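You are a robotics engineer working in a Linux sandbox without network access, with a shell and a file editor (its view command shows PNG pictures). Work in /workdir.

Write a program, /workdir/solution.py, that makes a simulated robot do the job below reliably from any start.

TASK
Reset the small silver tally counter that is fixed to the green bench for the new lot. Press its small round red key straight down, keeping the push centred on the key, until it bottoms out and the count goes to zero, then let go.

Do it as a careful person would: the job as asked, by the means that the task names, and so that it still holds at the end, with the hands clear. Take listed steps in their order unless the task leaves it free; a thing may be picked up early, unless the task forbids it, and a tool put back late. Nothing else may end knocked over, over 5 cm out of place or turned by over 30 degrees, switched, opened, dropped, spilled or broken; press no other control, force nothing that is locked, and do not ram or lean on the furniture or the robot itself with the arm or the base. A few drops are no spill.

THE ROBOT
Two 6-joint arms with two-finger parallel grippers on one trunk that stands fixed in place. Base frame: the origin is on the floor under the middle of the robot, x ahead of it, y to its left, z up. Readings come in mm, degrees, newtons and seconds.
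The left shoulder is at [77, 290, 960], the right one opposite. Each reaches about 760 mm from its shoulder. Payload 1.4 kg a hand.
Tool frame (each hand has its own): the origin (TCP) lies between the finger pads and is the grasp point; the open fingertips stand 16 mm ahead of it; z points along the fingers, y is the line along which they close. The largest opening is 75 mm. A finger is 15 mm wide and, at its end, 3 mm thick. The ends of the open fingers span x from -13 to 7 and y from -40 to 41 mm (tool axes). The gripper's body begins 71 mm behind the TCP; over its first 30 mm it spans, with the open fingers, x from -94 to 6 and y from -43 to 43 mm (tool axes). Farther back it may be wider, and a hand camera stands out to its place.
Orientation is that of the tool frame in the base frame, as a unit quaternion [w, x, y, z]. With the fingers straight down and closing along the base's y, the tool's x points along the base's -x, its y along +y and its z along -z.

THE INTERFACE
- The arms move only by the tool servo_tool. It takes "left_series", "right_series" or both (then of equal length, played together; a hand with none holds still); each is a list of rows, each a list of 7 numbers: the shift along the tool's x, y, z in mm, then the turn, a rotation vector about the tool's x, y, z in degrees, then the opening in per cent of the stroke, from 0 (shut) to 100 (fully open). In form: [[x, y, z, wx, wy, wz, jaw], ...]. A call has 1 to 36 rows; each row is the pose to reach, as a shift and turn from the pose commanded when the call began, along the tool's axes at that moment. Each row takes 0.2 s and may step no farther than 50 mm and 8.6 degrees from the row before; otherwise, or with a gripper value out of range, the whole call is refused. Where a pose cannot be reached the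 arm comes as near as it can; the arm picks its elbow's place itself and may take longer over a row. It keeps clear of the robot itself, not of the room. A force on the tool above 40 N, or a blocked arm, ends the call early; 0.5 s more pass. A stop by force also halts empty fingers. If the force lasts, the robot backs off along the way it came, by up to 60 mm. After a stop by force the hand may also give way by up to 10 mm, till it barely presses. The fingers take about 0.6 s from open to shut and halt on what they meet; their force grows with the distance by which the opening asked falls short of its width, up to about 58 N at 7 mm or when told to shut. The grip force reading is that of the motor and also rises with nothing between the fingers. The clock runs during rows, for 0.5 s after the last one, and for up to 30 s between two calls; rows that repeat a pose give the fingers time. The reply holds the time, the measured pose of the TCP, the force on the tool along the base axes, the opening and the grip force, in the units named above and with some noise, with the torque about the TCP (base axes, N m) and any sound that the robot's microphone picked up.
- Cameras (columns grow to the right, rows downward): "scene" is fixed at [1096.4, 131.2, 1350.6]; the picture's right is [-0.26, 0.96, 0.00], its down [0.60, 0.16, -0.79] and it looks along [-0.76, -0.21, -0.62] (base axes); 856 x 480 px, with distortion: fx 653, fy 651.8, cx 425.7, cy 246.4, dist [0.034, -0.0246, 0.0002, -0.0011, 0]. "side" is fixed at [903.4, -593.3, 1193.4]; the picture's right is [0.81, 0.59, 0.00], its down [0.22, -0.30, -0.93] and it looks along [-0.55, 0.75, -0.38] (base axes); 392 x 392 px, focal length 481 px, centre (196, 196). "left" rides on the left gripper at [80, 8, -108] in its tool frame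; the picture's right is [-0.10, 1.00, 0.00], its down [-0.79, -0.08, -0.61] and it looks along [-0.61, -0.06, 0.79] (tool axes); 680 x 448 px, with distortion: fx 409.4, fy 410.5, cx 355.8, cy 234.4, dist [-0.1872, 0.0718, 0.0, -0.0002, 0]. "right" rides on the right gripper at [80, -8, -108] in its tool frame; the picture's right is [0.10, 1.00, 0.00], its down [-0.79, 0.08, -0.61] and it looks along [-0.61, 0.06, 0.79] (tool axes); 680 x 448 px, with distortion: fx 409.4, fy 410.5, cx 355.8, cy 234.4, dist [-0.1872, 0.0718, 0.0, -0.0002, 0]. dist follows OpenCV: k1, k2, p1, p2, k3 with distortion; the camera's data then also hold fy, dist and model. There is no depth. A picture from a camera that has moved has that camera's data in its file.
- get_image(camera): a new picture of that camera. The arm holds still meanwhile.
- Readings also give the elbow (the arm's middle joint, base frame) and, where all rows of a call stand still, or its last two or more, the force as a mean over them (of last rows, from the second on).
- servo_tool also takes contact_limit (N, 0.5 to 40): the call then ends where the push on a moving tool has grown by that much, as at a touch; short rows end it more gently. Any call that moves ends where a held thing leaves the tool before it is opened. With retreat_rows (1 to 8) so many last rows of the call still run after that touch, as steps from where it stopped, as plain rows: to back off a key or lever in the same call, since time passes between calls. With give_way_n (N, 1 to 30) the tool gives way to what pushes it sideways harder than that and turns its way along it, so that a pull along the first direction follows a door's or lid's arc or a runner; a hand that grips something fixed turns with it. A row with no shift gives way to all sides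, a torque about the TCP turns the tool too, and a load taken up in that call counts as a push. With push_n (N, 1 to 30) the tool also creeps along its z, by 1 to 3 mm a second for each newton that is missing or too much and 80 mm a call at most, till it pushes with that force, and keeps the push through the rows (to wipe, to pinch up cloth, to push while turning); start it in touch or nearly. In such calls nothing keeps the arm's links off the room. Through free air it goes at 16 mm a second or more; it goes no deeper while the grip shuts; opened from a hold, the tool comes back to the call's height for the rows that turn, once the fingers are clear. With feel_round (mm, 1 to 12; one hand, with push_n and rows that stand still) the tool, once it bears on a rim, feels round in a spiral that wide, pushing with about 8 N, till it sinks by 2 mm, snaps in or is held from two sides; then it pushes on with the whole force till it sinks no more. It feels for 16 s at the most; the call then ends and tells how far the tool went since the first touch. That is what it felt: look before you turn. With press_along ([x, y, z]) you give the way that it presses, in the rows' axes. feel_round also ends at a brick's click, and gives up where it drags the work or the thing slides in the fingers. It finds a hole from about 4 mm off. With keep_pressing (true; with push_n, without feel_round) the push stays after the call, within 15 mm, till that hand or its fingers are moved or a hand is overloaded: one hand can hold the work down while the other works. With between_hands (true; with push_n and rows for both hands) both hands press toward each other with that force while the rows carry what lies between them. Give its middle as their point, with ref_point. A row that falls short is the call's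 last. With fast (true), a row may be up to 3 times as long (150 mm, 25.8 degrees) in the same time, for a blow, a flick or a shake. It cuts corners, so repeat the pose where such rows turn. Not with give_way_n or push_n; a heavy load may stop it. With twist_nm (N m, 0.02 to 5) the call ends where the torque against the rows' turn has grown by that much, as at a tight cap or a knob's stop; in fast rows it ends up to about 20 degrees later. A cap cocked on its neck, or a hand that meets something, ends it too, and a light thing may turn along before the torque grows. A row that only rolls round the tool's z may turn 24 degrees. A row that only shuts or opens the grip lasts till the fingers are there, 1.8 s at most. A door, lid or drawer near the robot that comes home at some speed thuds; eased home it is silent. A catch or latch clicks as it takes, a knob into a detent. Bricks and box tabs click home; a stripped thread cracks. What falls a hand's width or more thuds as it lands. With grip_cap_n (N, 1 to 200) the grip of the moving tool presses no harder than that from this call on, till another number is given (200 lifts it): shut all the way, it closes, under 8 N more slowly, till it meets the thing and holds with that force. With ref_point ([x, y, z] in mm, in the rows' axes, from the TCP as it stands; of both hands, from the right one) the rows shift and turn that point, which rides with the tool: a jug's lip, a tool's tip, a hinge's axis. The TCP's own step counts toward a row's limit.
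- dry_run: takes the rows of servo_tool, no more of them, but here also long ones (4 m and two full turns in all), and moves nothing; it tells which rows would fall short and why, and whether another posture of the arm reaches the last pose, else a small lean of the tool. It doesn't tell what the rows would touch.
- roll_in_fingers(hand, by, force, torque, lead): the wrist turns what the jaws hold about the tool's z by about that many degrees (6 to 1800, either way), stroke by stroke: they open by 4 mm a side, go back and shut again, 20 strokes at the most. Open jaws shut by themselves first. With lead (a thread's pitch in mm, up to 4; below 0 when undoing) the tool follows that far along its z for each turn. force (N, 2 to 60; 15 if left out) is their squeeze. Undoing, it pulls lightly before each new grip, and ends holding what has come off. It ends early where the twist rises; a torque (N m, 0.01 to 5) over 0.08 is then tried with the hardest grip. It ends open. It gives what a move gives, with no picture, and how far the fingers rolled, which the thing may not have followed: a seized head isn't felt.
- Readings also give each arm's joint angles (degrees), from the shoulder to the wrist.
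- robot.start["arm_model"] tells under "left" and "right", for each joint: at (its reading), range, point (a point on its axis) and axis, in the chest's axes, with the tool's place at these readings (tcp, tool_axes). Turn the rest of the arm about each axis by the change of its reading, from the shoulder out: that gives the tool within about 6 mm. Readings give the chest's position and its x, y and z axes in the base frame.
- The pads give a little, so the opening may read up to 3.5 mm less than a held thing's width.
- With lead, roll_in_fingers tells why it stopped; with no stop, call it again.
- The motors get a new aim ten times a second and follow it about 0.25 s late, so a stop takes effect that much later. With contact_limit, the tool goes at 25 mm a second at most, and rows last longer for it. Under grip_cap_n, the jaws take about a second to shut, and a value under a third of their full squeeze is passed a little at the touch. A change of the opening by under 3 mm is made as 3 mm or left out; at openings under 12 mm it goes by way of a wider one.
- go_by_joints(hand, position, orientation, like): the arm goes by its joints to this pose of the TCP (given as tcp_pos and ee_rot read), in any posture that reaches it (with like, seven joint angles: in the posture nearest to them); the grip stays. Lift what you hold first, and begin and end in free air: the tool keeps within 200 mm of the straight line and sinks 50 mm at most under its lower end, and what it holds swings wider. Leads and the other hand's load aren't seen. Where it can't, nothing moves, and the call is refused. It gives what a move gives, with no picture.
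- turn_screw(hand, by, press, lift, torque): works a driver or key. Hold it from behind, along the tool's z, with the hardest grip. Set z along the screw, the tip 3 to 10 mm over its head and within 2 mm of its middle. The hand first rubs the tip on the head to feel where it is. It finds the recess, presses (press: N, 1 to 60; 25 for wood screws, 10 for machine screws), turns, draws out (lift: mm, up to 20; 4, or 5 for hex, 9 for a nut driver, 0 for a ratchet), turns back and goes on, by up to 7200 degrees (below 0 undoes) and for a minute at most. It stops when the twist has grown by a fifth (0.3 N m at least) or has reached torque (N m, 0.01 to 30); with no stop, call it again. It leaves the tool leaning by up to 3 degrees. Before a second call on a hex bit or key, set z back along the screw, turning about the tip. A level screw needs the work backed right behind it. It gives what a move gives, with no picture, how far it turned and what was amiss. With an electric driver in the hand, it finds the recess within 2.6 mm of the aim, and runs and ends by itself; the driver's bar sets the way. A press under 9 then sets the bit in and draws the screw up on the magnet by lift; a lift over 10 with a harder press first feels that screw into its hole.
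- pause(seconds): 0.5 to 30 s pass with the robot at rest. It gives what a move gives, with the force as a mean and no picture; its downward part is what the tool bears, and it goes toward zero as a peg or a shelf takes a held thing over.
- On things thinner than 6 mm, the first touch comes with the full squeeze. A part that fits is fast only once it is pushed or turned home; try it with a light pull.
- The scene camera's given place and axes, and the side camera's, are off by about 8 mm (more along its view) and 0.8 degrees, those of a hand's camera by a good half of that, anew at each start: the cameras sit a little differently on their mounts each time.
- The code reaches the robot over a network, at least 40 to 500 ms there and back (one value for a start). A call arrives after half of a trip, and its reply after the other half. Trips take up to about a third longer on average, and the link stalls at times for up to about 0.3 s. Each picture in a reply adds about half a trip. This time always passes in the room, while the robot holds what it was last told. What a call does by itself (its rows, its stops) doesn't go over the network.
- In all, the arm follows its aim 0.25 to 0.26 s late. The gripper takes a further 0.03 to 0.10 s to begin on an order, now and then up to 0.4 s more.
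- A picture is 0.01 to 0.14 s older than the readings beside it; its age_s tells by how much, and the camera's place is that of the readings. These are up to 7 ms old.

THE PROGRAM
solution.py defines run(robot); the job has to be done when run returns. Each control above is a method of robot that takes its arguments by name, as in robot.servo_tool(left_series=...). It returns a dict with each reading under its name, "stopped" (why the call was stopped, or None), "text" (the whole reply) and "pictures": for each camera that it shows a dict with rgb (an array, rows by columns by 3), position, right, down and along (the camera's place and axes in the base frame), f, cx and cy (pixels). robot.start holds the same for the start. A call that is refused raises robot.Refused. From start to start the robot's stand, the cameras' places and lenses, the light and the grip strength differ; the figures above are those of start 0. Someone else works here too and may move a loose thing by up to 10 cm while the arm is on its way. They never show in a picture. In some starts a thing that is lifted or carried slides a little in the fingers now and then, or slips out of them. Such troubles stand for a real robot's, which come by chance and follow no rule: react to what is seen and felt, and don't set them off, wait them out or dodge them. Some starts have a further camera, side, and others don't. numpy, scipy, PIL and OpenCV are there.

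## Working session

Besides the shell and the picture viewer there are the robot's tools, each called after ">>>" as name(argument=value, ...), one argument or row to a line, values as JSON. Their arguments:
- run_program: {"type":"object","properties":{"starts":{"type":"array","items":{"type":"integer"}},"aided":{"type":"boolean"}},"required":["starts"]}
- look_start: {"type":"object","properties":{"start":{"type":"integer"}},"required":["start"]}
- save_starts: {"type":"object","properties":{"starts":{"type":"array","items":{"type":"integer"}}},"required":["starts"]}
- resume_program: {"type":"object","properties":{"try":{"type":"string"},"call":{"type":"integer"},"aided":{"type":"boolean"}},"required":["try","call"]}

Start 0 reads:
t: 0.0
left_tcp_pos: [308.7, 123.4, 980.7]
left_ee_rot: [-0.001, 0.003, 1.0, -0.004]
left_force: [0.4, -0.1, -0.1]
left_ft_torque: [0.01, 0.0, 0.01]
left_grip_width: 74.9
left_grasp_force: 0.1
left_joint angles: [30.9, 15.1, 0.0, 87.2, 77.5, 89.5, 30.6]
left_elbow: [136.0, 254.2, 1214.9]
right_tcp_pos: [334.9, -203.8, 980.4]
right_ee_rot: [-0.006, 0.0, 1.0, 0.002]
right_force: [-0.5, 0.0, 0.9]
right_ft_torque: [0.0, 0.0, -0.03]
right_grip_width: 74.9
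right_grasp_force: 0.1
right_joint angles: [16.6, 13.9, 0.0, 89.0, 77.7, 89.6, 16.6]
right_elbow: [140.0, -276.0, 1215.9]
chest position: [0.1, 0.0, 960.0]
chest axes: [[1.0, -0.0002, 0.0], [0.0002, 1.0, 0.0], [0.0, 0.0, 1.0]]
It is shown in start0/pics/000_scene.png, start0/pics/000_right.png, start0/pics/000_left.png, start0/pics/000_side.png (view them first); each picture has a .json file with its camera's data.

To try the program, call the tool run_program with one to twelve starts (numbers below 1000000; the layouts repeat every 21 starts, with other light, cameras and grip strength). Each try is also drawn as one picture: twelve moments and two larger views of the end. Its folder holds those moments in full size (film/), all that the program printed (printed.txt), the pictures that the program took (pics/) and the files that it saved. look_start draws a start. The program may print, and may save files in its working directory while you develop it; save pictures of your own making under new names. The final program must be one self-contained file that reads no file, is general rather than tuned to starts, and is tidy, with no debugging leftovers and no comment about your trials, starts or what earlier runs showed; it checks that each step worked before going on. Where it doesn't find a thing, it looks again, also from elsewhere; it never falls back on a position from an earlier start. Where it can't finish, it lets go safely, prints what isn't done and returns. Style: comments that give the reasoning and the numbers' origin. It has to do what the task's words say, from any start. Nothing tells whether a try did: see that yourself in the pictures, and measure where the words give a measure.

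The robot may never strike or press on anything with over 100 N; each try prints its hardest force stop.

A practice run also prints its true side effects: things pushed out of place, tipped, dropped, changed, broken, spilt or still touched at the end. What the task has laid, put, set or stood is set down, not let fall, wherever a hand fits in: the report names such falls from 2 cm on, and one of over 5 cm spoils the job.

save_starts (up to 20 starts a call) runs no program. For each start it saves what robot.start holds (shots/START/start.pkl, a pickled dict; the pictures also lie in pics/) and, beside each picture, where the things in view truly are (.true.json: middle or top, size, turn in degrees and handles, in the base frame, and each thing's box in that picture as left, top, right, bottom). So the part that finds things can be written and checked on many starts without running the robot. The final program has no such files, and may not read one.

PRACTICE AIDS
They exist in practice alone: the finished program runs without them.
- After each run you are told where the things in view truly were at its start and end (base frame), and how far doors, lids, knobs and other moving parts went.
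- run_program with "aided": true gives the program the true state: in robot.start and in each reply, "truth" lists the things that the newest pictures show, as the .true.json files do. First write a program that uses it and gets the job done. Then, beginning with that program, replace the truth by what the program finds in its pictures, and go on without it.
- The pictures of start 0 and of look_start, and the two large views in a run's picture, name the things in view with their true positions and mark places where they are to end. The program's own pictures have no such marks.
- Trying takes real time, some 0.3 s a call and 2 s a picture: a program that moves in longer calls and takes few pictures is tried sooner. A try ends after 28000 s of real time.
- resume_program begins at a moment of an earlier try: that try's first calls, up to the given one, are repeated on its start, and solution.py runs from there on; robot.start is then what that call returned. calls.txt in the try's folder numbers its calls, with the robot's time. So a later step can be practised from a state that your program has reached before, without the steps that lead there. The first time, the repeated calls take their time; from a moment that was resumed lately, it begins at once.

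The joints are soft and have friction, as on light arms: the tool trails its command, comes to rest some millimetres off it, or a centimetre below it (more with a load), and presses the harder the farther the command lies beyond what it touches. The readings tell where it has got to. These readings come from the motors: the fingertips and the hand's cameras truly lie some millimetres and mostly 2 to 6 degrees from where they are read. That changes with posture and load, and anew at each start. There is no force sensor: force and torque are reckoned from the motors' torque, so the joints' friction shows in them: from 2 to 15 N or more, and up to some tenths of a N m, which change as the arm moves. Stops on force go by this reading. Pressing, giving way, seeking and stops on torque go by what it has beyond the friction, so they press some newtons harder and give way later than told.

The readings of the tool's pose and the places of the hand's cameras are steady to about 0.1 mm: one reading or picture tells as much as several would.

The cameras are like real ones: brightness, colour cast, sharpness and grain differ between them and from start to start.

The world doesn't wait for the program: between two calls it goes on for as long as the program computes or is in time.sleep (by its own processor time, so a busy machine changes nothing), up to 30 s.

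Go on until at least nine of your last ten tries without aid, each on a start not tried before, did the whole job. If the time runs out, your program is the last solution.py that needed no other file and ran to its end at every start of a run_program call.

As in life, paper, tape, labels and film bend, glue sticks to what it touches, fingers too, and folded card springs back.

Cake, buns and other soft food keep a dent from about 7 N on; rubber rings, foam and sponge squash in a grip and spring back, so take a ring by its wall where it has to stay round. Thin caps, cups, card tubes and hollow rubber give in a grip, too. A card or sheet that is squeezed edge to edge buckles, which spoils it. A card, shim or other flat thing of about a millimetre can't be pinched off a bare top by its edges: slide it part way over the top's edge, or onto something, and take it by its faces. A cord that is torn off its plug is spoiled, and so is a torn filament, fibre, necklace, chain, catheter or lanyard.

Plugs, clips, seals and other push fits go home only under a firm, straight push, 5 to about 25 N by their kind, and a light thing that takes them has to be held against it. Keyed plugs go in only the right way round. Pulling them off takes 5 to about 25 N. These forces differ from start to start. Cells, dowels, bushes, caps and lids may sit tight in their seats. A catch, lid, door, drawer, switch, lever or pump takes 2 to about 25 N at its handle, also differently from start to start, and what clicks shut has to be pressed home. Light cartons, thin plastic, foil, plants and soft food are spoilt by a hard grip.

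```bash
cd /workdir; ls -la . start0 start0/pics; cat start0/pics/*.json
```

```text
.:
total 16
drwxr-xr-x  4 agent agent 4096 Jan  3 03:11 .
drwxr-xr-x 22 root  root  4096 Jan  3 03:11 ..
drwxr-xr-x  2 agent agent 4096 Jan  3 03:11 pics
drwxr-xr-x  3 agent agent 4096 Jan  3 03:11 start0

start0:
total 12
drwxr-xr-x 3 agent agent 4096 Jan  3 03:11 .
drwxr-xr-x 4 agent agent 4096 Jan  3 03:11 ..
drwxr-xr-x 2 agent agent 4096 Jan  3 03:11 pics

start0/pics:
total 1500
drwxr-xr-x 2 agent agent   4096 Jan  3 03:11 .
drwxr-xr-x 3 agent agent   4096 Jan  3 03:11 ..
-rw-r--r-- 1 agent agent    274 Jan  1  1970 000_left.json
-rw-r--r-- 1 agent agent 345673 Jan  1  1970 000_left.png
-rw-r--r-- 1 agent agent    271 Jan  1  1970 000_right.json
-rw-r--r-- 1 agent agent 374527 Jan  1  1970 000_right.png
-rw-r--r-- 1 agent agent    273 Jan  1  1970 000_scene.json
-rw-r--r-- 1 agent agent 539567 Jan  1  1970 000_scene.png
-rw-r--r-- 1 agent agent    193 Jan  1  1970 000_side.json
-rw-r--r-- 1 agent agent 243048 Jan  1  1970 000_side.png
{"position": [228.2, 133.0, 1088.7], "right": [0.1034, 0.9946, -0.0075], "down": [0.7873, -0.0773, 0.6117], "along": [0.6078, -0.0692, -0.7911], "f": 409.4, "cx": 355.8, "cy": 234.4, "fy": 410.5, "dist": [-0.1872, 0.0718, 0.0, -0.0002, 0], "model": "radial", "age_s": 0.114}{"position": [256.9, -211.6, 1088.4], "right": [-0.0966, 0.9953, 0.0052], "down": [0.7945, 0.074, 0.6027], "along": [0.5995, 0.0624, -0.798], "f": 409.4, "cx": 355.8, "cy": 234.4, "fy": 410.5, "dist": [-0.1872, 0.0718, 0.0, -0.0002, 0], "model": "radial", "age_s": 0.117}{"position": [1096.4, 131.2, 1350.6], "right": [-0.2648, 0.9643, 0.0], "down": [0.5958, 0.1636, -0.7863], "along": [-0.7583, -0.2082, -0.6178], "f": 653.0, "cx": 425.7, "cy": 246.4, "fy": 651.8, "dist": [0.034, -0.0246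, 0.0002, -0.0011, 0], "model": "radial", "age_s": 0.1}{"position": [903.4, -593.3, 1193.4], "right": [0.807, 0.5906, 0.0], "down": [0.222, -0.3034, -0.9266], "along": [-0.5472, 0.7478, -0.376], "f": 480.6, "cx": 196.0, "cy": 196.0, "age_s": 0.093}
```

View /workdir/start0/pics/000_scene.png

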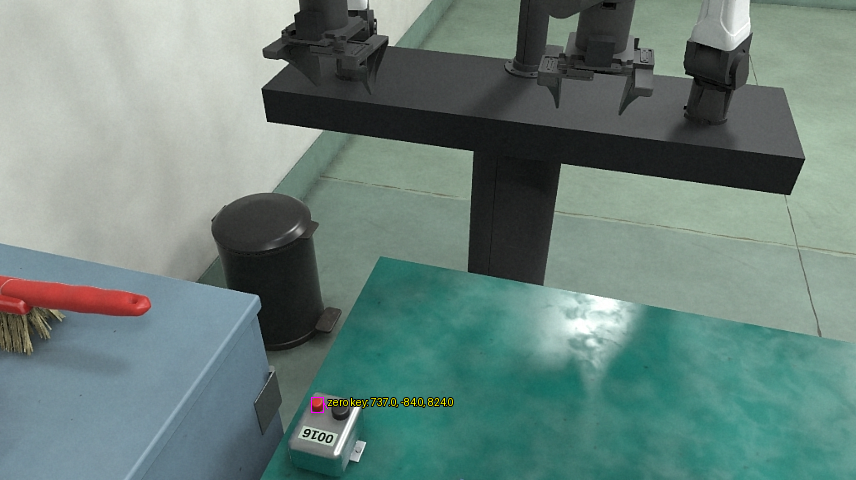

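View /workdir/start0/pics/000_right.png

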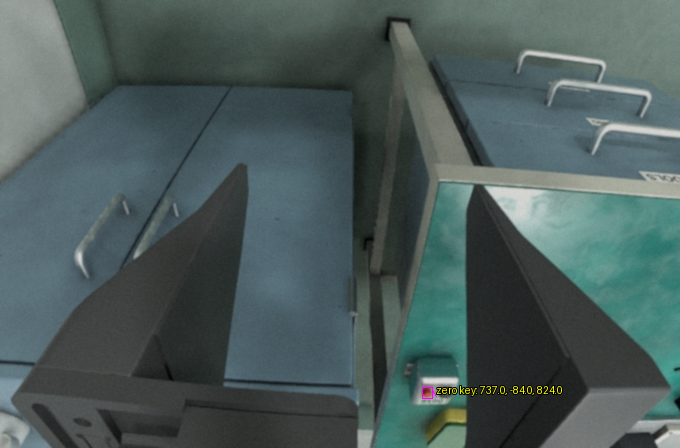

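View /workdir/start0/pics/000_left.png

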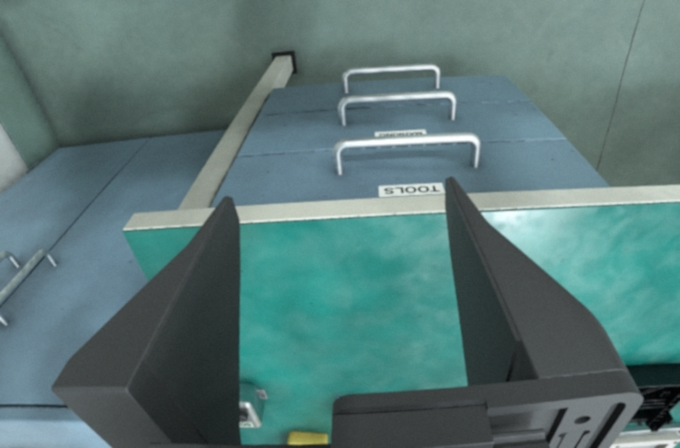

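View /workdir/start0/pics/000_side.png

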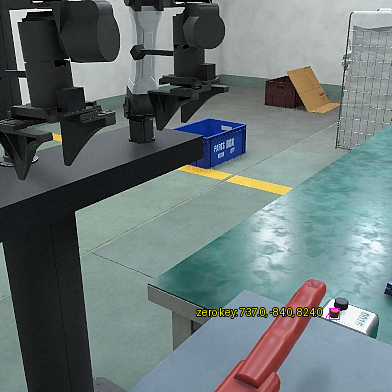

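>>> save_starts(
  starts=[0,1,2,3,4,5,6,7,8,9,10,11,12,13,14,15,16,17,18,19],
)

```text
shots/0: start.pkl, pics/000_scene.true.json, pics/000_right.true.json, pics/000_left.true.json, pics/000_side.true.json
shots/1: start.pkl, pics/000_scene.true.json, pics/000_right.true.json, pics/000_left.true.json, pics/000_side.true.json
shots/2: start.pkl, pics/000_scene.true.json, pics/000_right.true.json, pics/000_left.true.json, pics/000_side.true.json
shots/3: start.pkl, pics/000_scene.true.json, pics/000_right.true.json, pics/000_left.true.json, pics/000_side.true.json
shots/4: start.pkl, pics/000_scene.true.json, pics/000_right.true.json, pics/000_left.true.json, pics/000_side.true.json
shots/5: start.pkl, pics/000_scene.true.json, pics/000_right.true.json, pics/000_left.true.json, pics/000_side.true.json
shots/6: start.pkl, pics/000_scene.true.json, pics/000_right.true.json, pics/000_left.true.json, pics/000_side.true.json
shots/7: start.pkl, pics/000_scene.true.json, pics/000_right.true.json, pics/000_left.true.json, pics/000_side.true.json
shots/8: start.pkl, pics/000_scene.true.json, pics/000_right.true.json, pics/000_left.true.json, pics/000_side.true.json
shots/9: start.pkl, pics/000_scene.true.json, pics/000_right.true.json, pics/000_left.true.json, pics/000_side.true.json
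shots/10: start.pkl, pics/000_scene.true.json, pics/000_right.true.json, pics/000_left.true.json, pics/000_side.true.json
shots/11: start.pkl, pics/000_scene.true.json, pics/000_right.true.json, pics/000_left.true.json, pics/000_side.true.json
shots/12: start.pkl, pics/000_scene.true.json, pics/000_right.true.json, pics/000_left.true.json, pics/000_side.true.json
shots/13: start.pkl, pics/000_scene.true.json, pics/000_right.true.json, pics/000_left.true.json, pics/000_side.true.json
shots/14: start.pkl, pics/000_scene.true.json, pics/000_right.true.json, pics/000_left.true.json, pics/000_side.true.json
shots/15: start.pkl, pics/000_scene.true.json, pics/000_right.true.json, pics/000_left.true.json, pics/000_side.true.json
shots/16: start.pkl, pics/000_scene.true.json, pics/000_right.true.json, pics/000_left.true.json, pics/000_side.true.json
shots/17: start.pkl, pics/000_scene.true.json, pics/000_right.true.json, pics/000_left.true.json, pics/000_side.true.json
shots/18: start.pkl, pics/000_scene.true.json, pics/000_right.true.json, pics/000_left.true.json, pics/000_side.true.json
shots/19: start.pkl, pics/000_scene.true.json, pics/000_right.true.json, pics/000_left.true.json, pics/000_side.true.json
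```

```bash
cd /workdir; ls -R shots | head -40; nproc; python3 -c "import cv2,scipy,numpy;print(cv2.__version__,scipy.__version__,numpy.__version__)"; pip list 2>/dev/null | head -50
```

```text
shots:
0
1
10
11
12
13
14
15
16
17
18
19
2
3
4
5
6
7
8
9

shots/0:
pics
start.pkl

shots/0/pics:
000_left.json
000_left.png
000_left.true.json
000_right.json
000_right.png
000_right.true.json
000_scene.json
000_scene.png
000_scene.true.json
000_side.json
000_side.png
000_side.true.json

2
4.12.0 1.16.1 2.3.5
```

>>> save_starts(
  starts=[20,21,22,23,24,25,26,27,28,29,30,31,32,33,34,35,36,37,38,39],
)

```text
shots/20: start.pkl, pics/000_scene.true.json, pics/000_right.true.json, pics/000_left.true.json, pics/000_side.true.json
shots/21: start.pkl, pics/000_scene.true.json, pics/000_right.true.json, pics/000_left.true.json, pics/000_side.true.json
shots/22: start.pkl, pics/000_scene.true.json, pics/000_right.true.json, pics/000_left.true.json, pics/000_side.true.json
shots/23: start.pkl, pics/000_scene.true.json, pics/000_right.true.json, pics/000_left.true.json, pics/000_side.true.json
shots/24: start.pkl, pics/000_scene.true.json, pics/000_right.true.json, pics/000_left.true.json, pics/000_side.true.json
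shots/25: start.pkl, pics/000_scene.true.json, pics/000_right.true.json, pics/000_left.true.json, pics/000_side.true.json
shots/26: start.pkl, pics/000_scene.true.json, pics/000_right.true.json, pics/000_left.true.json, pics/000_side.true.json
shots/27: start.pkl, pics/000_scene.true.json, pics/000_right.true.json, pics/000_left.true.json, pics/000_side.true.json
shots/28: start.pkl, pics/000_scene.true.json, pics/000_right.true.json, pics/000_left.true.json, pics/000_side.true.json
shots/29: start.pkl, pics/000_scene.true.json, pics/000_right.true.json, pics/000_left.true.json, pics/000_side.true.json
shots/30: start.pkl, pics/000_scene.true.json, pics/000_right.true.json, pics/000_left.true.json, pics/000_side.true.json
shots/31: start.pkl, pics/000_scene.true.json, pics/000_right.true.json, pics/000_left.true.json, pics/000_side.true.json
shots/32: start.pkl, pics/000_scene.true.json, pics/000_right.true.json, pics/000_left.true.json, pics/000_side.true.json
shots/33: start.pkl, pics/000_scene.true.json, pics/000_right.true.json, pics/000_left.true.json, pics/000_side.true.json
shots/34: start.pkl, pics/000_scene.true.json, pics/000_right.true.json, pics/000_left.true.json, pics/000_side.true.json
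shots/35: start.pkl, pics/000_scene.true.json, pics/000_right.true.json, pics/000_left.true.json, pics/000_side.true.json
shots/36: start.pkl, pics/000_scene.true.json, pics/000_right.true.json, pics/000_left.true.json, pics/000_side.true.json
shots/37: start.pkl, pics/000_scene.true.json, pics/000_right.true.json, pics/000_left.true.json, pics/000_side.true.json
shots/38: start.pkl, pics/000_scene.true.json, pics/000_right.true.json, pics/000_left.true.json, pics/000_side.true.json
shots/39: start.pkl, pics/000_scene.true.json, pics/000_right.true.json, pics/000_left.true.json, pics/000_side.true.json
```

```bash
cd /workdir; cat shots/0/pics/*.true.json; python3 -c "
import pickle,json,numpy as np
s=pickle.load(open('shots/0/start.pkl','rb'))
for k,v in s.items():
    if k!='pictures': print(k,':',v)
for k,v in s['pictures'].items(): print(k,{a:(b if a!='rgb' else b.shape) for a,b in v.items()})
for i in range(20):
    s=pickle.load(open(f'shots/{i}/start.pkl','rb'))
    t=json.load(open(f'shots/{i}/pics/000_scene.true.json'))
    print(i,list(s['pictures']),s['left_tcp_pos'],s['right_tcp_pos'],s['pictures']['scene']['position'],t)
"
```

```text
{"time_s": 0.0, "things": [{"name": "zero key", "centre": [737.0, -84.0, 824.0], "moves": "slides", "axis": [0.0, 0.0, -1.0], "now": -0.0, "shut_open": [0.0, 5.0]}]}{"time_s": 0.0, "things": [{"name": "zero key", "centre": [737.0, -84.0, 824.0], "moves": "slides", "axis": [0.0, 0.0, -1.0], "now": -0.0, "shut_open": [0.0, 5.0], "box": [422, 387, 432, 398]}]}{"time_s": 0.0, "things": [{"name": "zero key", "centre": [737.0, -84.0, 824.0], "moves": "slides", "axis": [0.0, 0.0, -1.0], "now": -0.0, "shut_open": [0.0, 5.0], "box": [311, 397, 323, 412]}]}{"time_s": 0.0, "things": [{"name": "zero key", "centre": [737.0, -84.0, 824.0],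 "moves": "slides", "axis": [0.0, 0.0, -1.0], "now": -0.0, "shut_open": [0.0, 5.0], "box": [329, 308, 339, 319]}]}stopped : None
text : t: 0.0
left_tcp_pos: [308.7, 123.4, 980.7]
left_ee_rot: [-0.001, 0.003, 1.0, -0.004]
left_force: [0.4, -0.1, -0.1]
left_ft_torque: [0.01, 0.0, 0.01]
left_grip_width: 74.9
left_grasp_force: 0.1
left_joint angles: [30.9, 15.1, 0.0, 87.2, 77.5, 89.5, 30.6]
left_elbow: [136.0, 254.2, 1214.9]
right_tcp_pos: [334.9, -203.8, 980.4]
right_ee_rot: [-0.006, 0.0, 1.0, 0.002]
right_force: [-0.5, 0.0, 0.9]
right_ft_torque: [0.0, 0.0, -0.03]
right_grip_width: 74.9
right_grasp_force: 0.1
right_joint angles: [16.6, 13.9, 0.0, 89.0, 77.7, 89.6, 16.6]
right_elbow: [140.0, -276.0, 1215.9]
chest position: [0.1, 0.0, 960.0]
chest axes: [[1.0, -0.0002, 0.0], [0.0002, 1.0, 0.0], [0.0, 0.0, 1.0]]
t : 0.0
left_tcp_pos : [308.7, 123.4, 980.7]
left_ee_rot : [-0.001, 0.003, 1.0, -0.004]
left_force : [0.4, -0.1, -0.1]
left_ft_torque : [0.01, 0.0, 0.01]
left_grip_width : 74.9
left_grasp_force : 0.1
left_joint angles : [30.9, 15.1, 0.0, 87.2, 77.5, 89.5, 30.6]
left_elbow : [136.0, 254.2, 1214.9]
right_tcp_pos : [334.9, -203.8, 980.4]
right_ee_rot : [-0.006, 0.0, 1.0, 0.002]
right_force : [-0.5, 0.0, 0.9]
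right_ft_torque : [0.0, 0.0, -0.03]
right_grip_width : 74.9
right_grasp_force : 0.1
right_joint angles : [16.6, 13.9, 0.0, 89.0, 77.7, 89.6, 16.6]
right_elbow : [140.0, -276.0, 1215.9]
chest position : [0.1, 0.0, 960.0]
chest axes : [[1.0, -0.0002, 0.0], [0.0002, 1.0, 0.0], [0.0, 0.0, 1.0]]
arm_model : {'left': {'at': [30.89, 15.14, 0.0, 87.24, 77.45, 89.55, 30.6], 'range': [[-148.0, 173.0], [-88.0, 118.0], [0.0, 0.0], [2.0, 175.0], [-88.0, 88.0], [2.0, 178.0], [-118.0, 118.0]], 'point': [[60.0, 300.0, -40.9], [77.2, 289.7, 0.0], [77.2, 289.7, 0.0], [136.3, 254.3, 254.8], [352.7, 124.9, 260.9], [386.8, 104.5, 187.0], [352.9, 124.5, 151.6]], 'axis': [[0.0, 0.0, -1.0], [0.5134, 0.8582, 0.0], [0.0, 0.0, 0.0], [0.5134, 0.8582, 0.0], [0.5134, 0.8582, 0.0], [0.8582, -0.5134, 0.003], [0.0015, 0.0083, 1.0]], 'slides': [False, False, False, False, False, False, False], 'tcp': [308.7, 123.6, 20.7], 'tool_axes': [[-1.0, 0.0051, 0.0015], [0.0051, 1.0, -0.0083], [-0.0015, -0.0083, -1.0]]}, 'right': {'at': [16.58, 13.95, 0.0, 88.97, 77.71, 89.61, 16.59], 'range': [[-148.0, 173.0], [-88.0, 118.0], [0.0, 0.0], [2.0, 175.0], [-88.0, 88.0], [2.0, 178.0], [-118.0, 118.0]], 'point': [[60.0, -300.0, -40.9], [79.2, -294.3, 0.0], [79.2, -294.3, 0.0], [140.1, -276.1, 256.2], [381.9, -204.1, 259.9], [419.0, -193.1, 185.5], [380.7, -204.3, 150.7]], 'axis': [[0.0, 0.0, 1.0], [-0.2854, 0.9584, 0.0], [0.0, 0.0, 0.0], [-0.2854, 0.9584, 0.0], [-0.2854, 0.9584, 0.0], [-0.9584, -0.2853, 0.0109], [-0.0124, 0.0035, -0.9999]], 'slides': [False, False, False, False, False, False, False], 'tcp': [335.0, -203.8, 20.2], 'tool_axes': [[-0.9999, 0.0001, 0.0124], [0.0001, 1.0, 0.0035], [-0.0124, 0.0035, -0.9999]]}}
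scene {'position': array([1096.4,  131.2, 1350.6]), 'right': array([-0.2648,  0.9643,  0.    ]), 'down': array([ 0.5958,  0.1636, -0.7863]), 'along': array([-0.7583, -0.2082, -0.6178]), 'f': 653.0, 'cx': 425.7, 'cy': 246.4, 'fy': 651.8, 'dist': array([ 0.034 , -0.0246,  0.0002, -0.0011,  0.    ]), 'model': 'radial', 'age_s': 0.1, 'rgb': (480, 856, 3)}
right {'position': array([ 256.9, -211.6, 1088.4]), 'right': array([-0.0966,  0.9953,  0.0052]), 'down': array([0.7945, 0.074 , 0.6027]), 'along': array([ 0.5995,  0.0624, -0.798 ]), 'f': 409.4, 'cx': 355.8, 'cy': 234.4, 'fy': 410.5, 'dist': array([-0.1872,  0.0718,  0.    , -0.0002,  0.    ]), 'model': 'radial', 'age_s': 0.117, 'rgb': (448, 680, 3)}
left {'position': array([ 228.2,  133. , 1088.7]), 'right': array([ 0.1034,  0.9946, -0.0075]), 'down': array([ 0.7873, -0.0773,  0.6117]), 'along': array([ 0.6078, -0.0692, -0.7911]), 'f': 409.4, 'cx': 355.8, 'cy': 234.4, 'fy': 410.5, 'dist': array([-0.1872,  0.0718,  0.    , -0.0002,  0.    ]), 'model': 'radial', 'age_s': 0.114, 'rgb': (448, 680, 3)}
side {'position': array([ 903.4, -593.3, 1193.4]), 'right': array([0.807 , 0.5906, 0.    ]), 'down': array([ 0.222 , -0.3034, -0.9266]), 'along': array([-0.5472,  0.7478, -0.376 ]), 'f': 480.6, 'cx': 196.0, 'cy': 196.0, 'age_s': 0.093, 'rgb': (392, 392, 3)}
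0 ['scene', 'right', 'left', 'side'] [308.7, 123.4, 980.7] [334.9, -203.8, 980.4] [1096.4  131.2 1350.6] {'time_s': 0.0, 'things': [{'name': 'zero key', 'centre': [737.0, -84.0, 824.0], 'moves': 'slides', 'axis': [0.0, 0.0, -1.0], 'now': -0.0, 'shut_open': [0.0, 5.0], 'box': [311, 397, 323, 412]}]}
1 ['scene', 'right', 'left', 'side'] [310.3, 119.9, 980.8] [336.0, -205.1, 980.3] [1060.6 -275.8 1370.2] {'time_s': 0.0, 'things': [{'name': 'zero key', 'centre': [737.0, -34.0, 824.0], 'moves': 'slides', 'axis': [0.0, 0.0, -1.0], 'now': -0.0, 'shut_open': [0.0, 5.0], 'box': [540, 414, 553, 429]}]}
2 ['scene', 'right', 'left', 'side'] [312.2, 114.4, 980.5] [304.7, -135.0, 981.1] [1012.7  186.9 1368.1] {'time_s': 0.0, 'things': [{'name': 'zero key', 'centre': [687.0, -34.0, 824.0], 'moves': 'slides', 'axis': [0.0, 0.0, -1.0], 'now': -0.0, 'shut_open': [0.0, 5.0], 'box': [325, 411, 337, 426]}, {'name': 'count key', 'centre': [687.0, -9.0, 824.0], 'moves': 'slides', 'axis': [0.0, 0.0, -1.0], 'now': -0.0, 'shut_open': [0.0, 5.0], 'box': [345, 416, 364, 436]}, {'name': 'top drawer', 'centre': [576.0, 225.0, 650.0], 'handles': [[381.0, 225.0, 662.0]], 'moves': 'slides', 'axis': [-1.0, 0.0, 0.0], 'now': 0.0, 'shut_open': [0.0, 380.0]}]}
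3 ['scene', 'right', 'left', 'side'] [254.4, 95.3, 1025.6] [303.4, -136.6, 1017.4] [1092.7  216.  1319. ] {'time_s': 0.0, 'things': [{'name': 'zero key', 'centre': [737.0, -84.0, 824.0], 'moves': 'slides', 'axis': [0.0, 0.0, -1.0], 'now': -0.0, 'shut_open': [0.0, 5.0], 'box': [278, 419, 292, 435]}]}
4 ['scene', 'right', 'left', 'side'] [308.4, 125.2, 980.8] [284.7, -172.9, 1020.0] [ 119.9 -561.6 1804.1] {'time_s': 0.0, 'things': [{'name': 'zero key', 'centre': [737.0, -34.0, 824.0], 'moves': 'slides', 'axis': [0.0, 0.0, -1.0], 'now': -0.0, 'shut_open': [0.0, 5.0], 'box': [547, 244, 554, 251]}]}
5 ['scene', 'right', 'left', 'side'] [312.6, 113.4, 980.8] [308.3, -124.4, 1002.4] [1281.8   35.5 1640.8] {'time_s': 0.0, 'things': [{'name': 'zero key', 'centre': [687.0, -34.0, 824.0], 'moves': 'slides', 'axis': [0.0, 0.0, -1.0], 'now': -0.0, 'shut_open': [0.0, 5.0], 'box': [383, 380, 391, 390]}, {'name': 'count key', 'centre': [687.0, -9.0, 824.0], 'moves': 'slides', 'axis': [0.0, 0.0, -1.0], 'now': -0.0, 'shut_open': [0.0, 5.0], 'box': [398, 379, 409, 391]}, {'name': 'top drawer', 'centre': [576.0, 225.0, 650.0], 'handles': [[381.0, 225.0, 662.0]], 'moves': 'slides', 'axis': [-1.0, 0.0, 0.0], 'now': 0.0, 'shut_open': [0.0, 380.0]}]}
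6 ['scene', 'right', 'left', 'side'] [261.7, 80.5, 1008.0] [339.6, -200.5, 980.3] [ 983.2  313.2 1352.6] {'time_s': 0.0, 'things': [{'name': 'zero key', 'centre': [737.0, -84.0, 824.0], 'moves': 'slides', 'axis': [0.0, 0.0, -1.0], 'now': -0.0, 'shut_open': [0.0, 5.0], 'box': [265, 394, 278, 408]}, {'name': 'count key', 'centre': [737.0, -59.0, 824.0], 'moves': 'slides', 'axis': [0.0, 0.0, -1.0], 'now': -0.0, 'shut_open': [0.0, 5.0], 'box': [278, 403, 297, 422]}]}
7 ['scene', 'right', 'left', 'side'] [311.8, 121.7, 981.1] [297.0, -148.6, 979.8] [ 178.6 -387.3 1463.1] {'time_s': 0.0, 'things': [{'name': 'zero key', 'centre': [737.0, -34.0, 824.0], 'moves': 'slides', 'axis': [0.0, 0.0, -1.0], 'now': -0.0, 'shut_open': [0.0, 5.0], 'box': [583, 248, 593, 259]}]}
8 ['scene', 'right', 'left', 'side'] [254.4, 96.3, 1016.3] [284.8, -171.9, 1013.7] [1028.8 -191.3 1367.6] {'time_s': 0.0, 'things': [{'name': 'zero key', 'centre': [687.0, -34.0, 824.0], 'moves': 'slides', 'axis': [0.0, 0.0, -1.0], 'now': -0.0, 'shut_open': [0.0, 5.0], 'box': [512, 437, 526, 453]}]}
9 ['scene', 'right', 'left', 'side'] [268.0, 53.4, 980.8] [357.4, -224.8, 980.1] [  60.1 -547.1 1825.9] {'time_s': 0.0, 'things': [{'name': 'zero key', 'centre': [737.0, -84.0, 824.0], 'moves': 'slides', 'axis': [0.0, 0.0, -1.0], 'now': -0.0, 'shut_open': [0.0, 5.0], 'box': [545, 237, 552, 245]}, {'name': 'count key', 'centre': [737.0, -59.0, 824.0], 'moves': 'slides', 'axis': [0.0, 0.0, -1.0], 'now': -0.0, 'shut_open': [0.0, 5.0], 'box': [535, 229, 544, 238]}]}
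10 ['scene', 'right', 'left', 'side'] [316.4, 111.8, 981.0] [286.2, -169.2, 979.7] [ 614.5 -491.7 1491. ] {'time_s': 0.0, 'things': [{'name': 'zero key', 'centre': [737.0, -34.0, 824.0], 'moves': 'slides', 'axis': [0.0, 0.0, -1.0], 'now': -0.0, 'shut_open': [0.0, 5.0], 'box': [597, 329, 608, 340]}]}
11 ['scene', 'right', 'left', 'side'] [304.1, 137.6, 980.6] [249.1, -113.7, 1027.5] [1007.   239.1 1368. ] {'time_s': 0.0, 'things': [{'name': 'zero key', 'centre': [687.0, -34.0, 824.0], 'moves': 'slides', 'axis': [0.0, 0.0, -1.0], 'now': -0.0, 'shut_open': [0.0, 5.0], 'box': [301, 431, 315, 447]}, {'name': 'top drawer', 'centre': [576.0, 225.0, 650.0], 'handles': [[381.0, 225.0, 662.0]], 'moves': 'slides', 'axis': [-1.0, 0.0, 0.0], 'now': 0.0, 'shut_open': [0.0, 380.0]}, {'name': 'count key', 'centre': [687.0, -9.0, 824.0], 'moves': 'slides', 'axis': [0.0, 0.0, -1.0], 'now': -0.0, 'shut_open': [0.0, 5.0], 'box': [320, 438, 340, 459]}]}
12 ['scene', 'right', 'left', 'side'] [262.9, 71.0, 980.7] [303.9, -137.3, 980.3] [ 998.1 -360.4 1384.4] {'time_s': 0.0, 'things': [{'name': 'zero key', 'centre': [737.0, -84.0, 824.0], 'moves': 'slides', 'axis': [0.0, 0.0, -1.0], 'now': -0.0, 'shut_open': [0.0, 5.0], 'box': [522, 435, 536, 449]}]}
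13 ['scene', 'right', 'left', 'side'] [259.0, 91.2, 1000.8] [313.9, -116.1, 980.7] [ 271.7 -524.1 1420.5] {'time_s': 0.0, 'things': [{'name': 'zero key', 'centre': [737.0, -34.0, 824.0], 'moves': 'slides', 'axis': [0.0, 0.0, -1.0], 'now': -0.0, 'shut_open': [0.0, 5.0], 'box': [553, 309, 563, 319]}]}
14 ['scene', 'right', 'left', 'side'] [314.1, 113.3, 980.6] [304.2, -134.8, 980.7] [ 968.  -377.8 1303. ] {'time_s': 0.0, 'things': [{'name': 'zero key', 'centre': [687.0, -34.0, 824.0], 'moves': 'slides', 'axis': [0.0, 0.0, -1.0], 'now': -0.0, 'shut_open': [0.0, 5.0], 'box': [534, 399, 548, 415]}, {'name': 'count key', 'centre': [687.0, -9.0, 824.0], 'moves': 'slides', 'axis': [0.0, 0.0, -1.0], 'now': -0.0, 'shut_open': [0.0, 5.0], 'box': [550, 386, 569, 405]}, {'name': 'top drawer', 'centre': [576.0, 225.0, 650.0], 'handles': [[381.0, 225.0, 662.0]], 'moves': 'slides', 'axis': [-1.0, 0.0, 0.0], 'now': 0.0, 'shut_open': [0.0, 380.0]}]}
15 ['scene', 'right', 'left', 'side'] [306.7, 128.6, 981.1] [306.3, -132.4, 980.1] [ 168.9  502.  1823.3] {'time_s': 0.0, 'things': [{'name': 'zero key', 'centre': [737.0, -34.0, 824.0], 'moves': 'slides', 'axis': [0.0, 0.0, -1.0], 'now': -0.0, 'shut_open': [0.0, 5.0], 'box': [304, 228, 310, 236]}]}
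16 ['scene', 'right', 'left', 'side'] [318.5, 103.4, 980.9] [310.4, -119.2, 980.3] [1038.9  179.3 1338.6] {'time_s': 0.0, 'things': [{'name': 'zero key', 'centre': [687.0, -34.0, 824.0], 'moves': 'slides', 'axis': [0.0, 0.0, -1.0], 'now': -0.0, 'shut_open': [0.0, 5.0], 'box': [331, 401, 344, 416]}, {'name': 'count key', 'centre': [687.0, -9.0, 824.0], 'moves': 'slides', 'axis': [0.0, 0.0, -1.0], 'now': -0.0, 'shut_open': [0.0, 5.0], 'box': [351, 405, 370, 425]}, {'name': 'top drawer', 'centre': [576.0, 225.0, 650.0], 'handles': [[381.0, 225.0, 662.0]], 'moves': 'slides', 'axis': [-1.0, 0.0, 0.0], 'now': 0.0, 'shut_open': [0.0, 380.0]}]}
17 ['scene', 'right', 'left', 'side'] [262.8, 69.7, 981.2] [289.0, -167.1, 980.3] [1048.5   26.  1364.1] {'time_s': 0.0, 'things': [{'name': 'zero key', 'centre': [687.0, -34.0, 824.0], 'moves': 'slides', 'axis': [0.0, 0.0, -1.0], 'now': -0.0, 'shut_open': [0.0, 5.0], 'box': [397, 427, 410, 442]}]}
18 ['scene', 'right', 'left', 'side'] [263.0, 69.9, 980.4] [249.5, -108.6, 1027.6] [ 930.1 -364.7 1378.8] {'time_s': 0.0, 'things': [{'name': 'zero key', 'centre': [687.0, -34.0, 824.0], 'moves': 'slides', 'axis': [0.0, 0.0, -1.0], 'now': -0.0, 'shut_open': [0.0, 5.0], 'box': [535, 401, 549, 416]}]}
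19 ['scene', 'right', 'left', 'side'] [261.2, 79.3, 979.5] [284.1, -173.3, 1027.9] [1068.4   16.4 1334.5] {'time_s': 0.0, 'things': [{'name': 'zero key', 'centre': [687.0, -34.0, 824.0], 'moves': 'slides', 'axis': [0.0, 0.0, -1.0], 'now': -0.0, 'shut_open': [0.0, 5.0], 'box': [404, 425, 417, 441]}]}
```

```bash
cd /workdir; mkdir -p dev; cat > dev/sheet.py <<'E'
import pickle,json,numpy as np,cv2,sys
def load(i): return pickle.load(open(f'/workdir/shots/{i}/start.pkl','rb'))
for name,rng in (('a',range(0,12)),('b',range(12,24)),('c',range(24,36))):
    ims=[]
    for i in rng:
        s=load(i); im=s['pictures']['scene']['rgb'][:,:,::-1].copy()
        im=cv2.resize(im,(570,320),interpolation=cv2.INTER_AREA)
        cv2.putText(im,str(i),(5,25),0,0.9,(0,255,255),2); ims.append(im)
    cv2.imwrite(f'/workdir/dev/sheet_{name}.png',np.vstack([np.hstack(ims[k:k+3]) for k in range(0,12,3)]))
for i in range(40):
    s=load(i);t=json.load(open(f'/workdir/shots/{i}/pics/000_scene.true.json'))
    print(i,list(s['pictures']),s['pictures']['scene']['rgb'].shape,[(x['name'],x['centre']) for x in t['things']],s['chest position'])
E
python3 dev/sheet.py
```

```text
0 ['scene', 'right', 'left', 'side'] (480, 856, 3) [('zero key', [737.0, -84.0, 824.0])] [0.1, 0.0, 960.0]
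1 ['scene', 'right', 'left', 'side'] (480, 856, 3) [('zero key', [737.0, -34.0, 824.0])] [-0.0, 0.2, 960.0]
2 ['scene', 'right', 'left', 'side'] (480, 856, 3) [('zero key', [687.0, -34.0, 824.0]), ('count key', [687.0, -9.0, 824.0]), ('top drawer', [576.0, 225.0, 650.0])] [0.0, -0.1, 960.3]
3 ['scene', 'right', 'left', 'side'] (480, 856, 3) [('zero key', [737.0, -84.0, 824.0])] [0.1, -0.0, 960.0]
4 ['scene', 'right', 'left', 'side'] (480, 856, 3) [('zero key', [737.0, -34.0, 824.0])] [-0.1, 0.1, 960.0]
5 ['scene', 'right', 'left', 'side'] (480, 856, 3) [('zero key', [687.0, -34.0, 824.0]), ('count key', [687.0, -9.0, 824.0]), ('top drawer', [576.0, 225.0, 650.0])] [-0.1, -0.0, 960.2]
6 ['scene', 'right', 'left', 'side'] (480, 856, 3) [('zero key', [737.0, -84.0, 824.0]), ('count key', [737.0, -59.0, 824.0])] [0.1, -0.0, 960.1]
7 ['scene', 'right', 'left', 'side'] (480, 856, 3) [('zero key', [737.0, -34.0, 824.0])] [-0.0, -0.1, 960.1]
8 ['scene', 'right', 'left', 'side'] (480, 856, 3) [('zero key', [687.0, -34.0, 824.0])] [-0.1, 0.0, 959.9]
9 ['scene', 'right', 'left', 'side'] (480, 856, 3) [('zero key', [737.0, -84.0, 824.0]), ('count key', [737.0, -59.0, 824.0])] [-0.1, 0.0, 959.9]
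10 ['scene', 'right', 'left', 'side'] (480, 856, 3) [('zero key', [737.0, -34.0, 824.0])] [0.1, -0.1, 959.8]
11 ['scene', 'right', 'left', 'side'] (480, 856, 3) [('zero key', [687.0, -34.0, 824.0]), ('top drawer', [576.0, 225.0, 650.0]), ('count key', [687.0, -9.0, 824.0])] [0.1, 0.0, 959.9]
12 ['scene', 'right', 'left', 'side'] (480, 856, 3) [('zero key', [737.0, -84.0, 824.0])] [0.1, -0.1, 960.0]
13 ['scene', 'right', 'left', 'side'] (480, 856, 3) [('zero key', [737.0, -34.0, 824.0])] [0.1, -0.0, 960.0]
14 ['scene', 'right', 'left', 'side'] (480, 856, 3) [('zero key', [687.0, -34.0, 824.0]), ('count key', [687.0, -9.0, 824.0]), ('top drawer', [576.0, 225.0, 650.0])] [0.2, 0.0, 959.9]
15 ['scene', 'right', 'left', 'side'] (480, 856, 3) [('zero key', [737.0, -34.0, 824.0])] [-0.1, -0.1, 959.9]
16 ['scene', 'right', 'left', 'side'] (480, 856, 3) [('zero key', [687.0, -34.0, 824.0]), ('count key', [687.0, -9.0, 824.0]), ('top drawer', [576.0, 225.0, 650.0])] [0.2, -0.1, 960.2]
17 ['scene', 'right', 'left', 'side'] (480, 856, 3) [('zero key', [687.0, -34.0, 824.0])] [0.0, 0.1, 960.2]
18 ['scene', 'right', 'left', 'side'] (480, 856, 3) [('zero key', [687.0, -34.0, 824.0])] [0.0, -0.1, 960.0]
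19 ['scene', 'right', 'left', 'side'] (480, 856, 3) [('zero key', [687.0, -34.0, 824.0])] [0.0, -0.1, 960.1]
20 ['scene', 'right', 'left', 'side'] (480, 856, 3) [('zero key', [687.0, -34.0, 824.0]), ('count key', [687.0, -9.0, 824.0]), ('top drawer', [576.0, 225.0, 650.0])] [0.0, -0.1, 960.0]
21 ['scene', 'right', 'left', 'side'] (480, 856, 3) [('zero key', [737.0, -84.0, 824.0])] [-0.2, 0.2, 960.2]
22 ['scene', 'right', 'left', 'side'] (480, 856, 3) [('zero key', [737.0, -34.0, 824.0])] [0.1, -0.2, 959.8]
23 ['scene', 'right', 'left', 'side'] (480, 856, 3) [('zero key', [687.0, -34.0, 824.0]), ('count key', [687.0, -9.0, 824.0]), ('top drawer', [576.0, 225.0, 650.0])] [-0.2, 0.0, 959.9]
24 ['scene', 'right', 'left', 'side'] (480, 856, 3) [('zero key', [737.0, -84.0, 824.0])] [0.1, 0.1, 959.9]
25 ['scene', 'right', 'left', 'side'] (480, 856, 3) [('zero key', [737.0, -34.0, 824.0])] [0.1, -0.1, 960.0]
26 ['scene', 'right', 'left', 'side'] (480, 856, 3) [('zero key', [687.0, -34.0, 824.0]), ('count key', [687.0, -9.0, 824.0]), ('top drawer', [576.0, 225.0, 650.0])] [0.0, -0.2, 959.8]
27 ['scene', 'right', 'left', 'side'] (480, 856, 3) [('zero key', [737.0, -84.0, 824.0])] [-0.0, 0.1, 959.9]
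28 ['scene', 'right', 'left', 'side'] (480, 856, 3) [('zero key', [737.0, -34.0, 824.0])] [-0.1, 0.1, 960.0]
29 ['scene', 'right', 'left', 'side'] (480, 856, 3) [('zero key', [687.0, -34.0, 824.0]), ('hand brush', [720.0, -310.0, 919.0]), ('count key', [687.0, -9.0, 824.0]), ('top drawer', [576.0, 225.0, 650.0])] [-0.1, 0.1, 960.0]
30 ['scene', 'right', 'left', 'side'] (480, 856, 3) [('zero key', [737.0, -84.0, 824.0])] [0.1, -0.0, 960.0]
31 ['scene', 'right', 'left', 'side'] (480, 856, 3) [('zero key', [737.0, -34.0, 824.0])] [0.1, -0.0, 960.1]
32 ['scene', 'right', 'left', 'side'] (480, 856, 3) [('zero key', [687.0, -34.0, 824.0]), ('count key', [687.0, -9.0, 824.0]), ('top drawer', [576.0, 225.0, 650.0])] [0.1, 0.1, 960.0]
33 ['scene', 'right', 'left', 'side'] (480, 856, 3) [('zero key', [737.0, -84.0, 824.0])] [0.0, 0.1, 959.8]
34 ['scene', 'right', 'left', 'side'] (480, 856, 3) [('zero key', [737.0, -34.0, 824.0])] [-0.1, 0.0, 960.1]
35 ['scene', 'right', 'left', 'side'] (480, 856, 3) [('zero key', [687.0, -34.0, 824.0]), ('count key', [687.0, -9.0, 824.0]), ('top drawer', [576.0, 225.0, 650.0])] [0.0, -0.3, 960.1]
36 ['scene', 'right', 'left', 'side'] (480, 856, 3) [('zero key', [737.0, -34.0, 824.0])] [-0.0, 0.1, 960.1]
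37 ['scene', 'right', 'left', 'side'] (480, 856, 3) [('zero key', [687.0, -34.0, 824.0]), ('top drawer', [576.0, 225.0, 650.0]), ('count key', [687.0, -9.0, 824.0])] [-0.1, -0.1, 959.9]
38 ['scene', 'right', 'left', 'side'] (480, 856, 3) [('zero key', [687.0, -34.0, 824.0]), ('hand brush', [720.0, -310.0, 919.0]), ('count key', [687.0, -9.0, 824.0]), ('top drawer', [576.0, 225.0, 650.0])] [-0.2, 0.1, 959.9]
39 ['scene', 'right', 'left', 'side'] (480, 856, 3) [('zero key', [687.0, -34.0, 824.0]), ('count key', [687.0, -9.0, 824.0]), ('top drawer', [576.0, 225.0, 650.0])] [-0.2, 0.0, 960.2]
```

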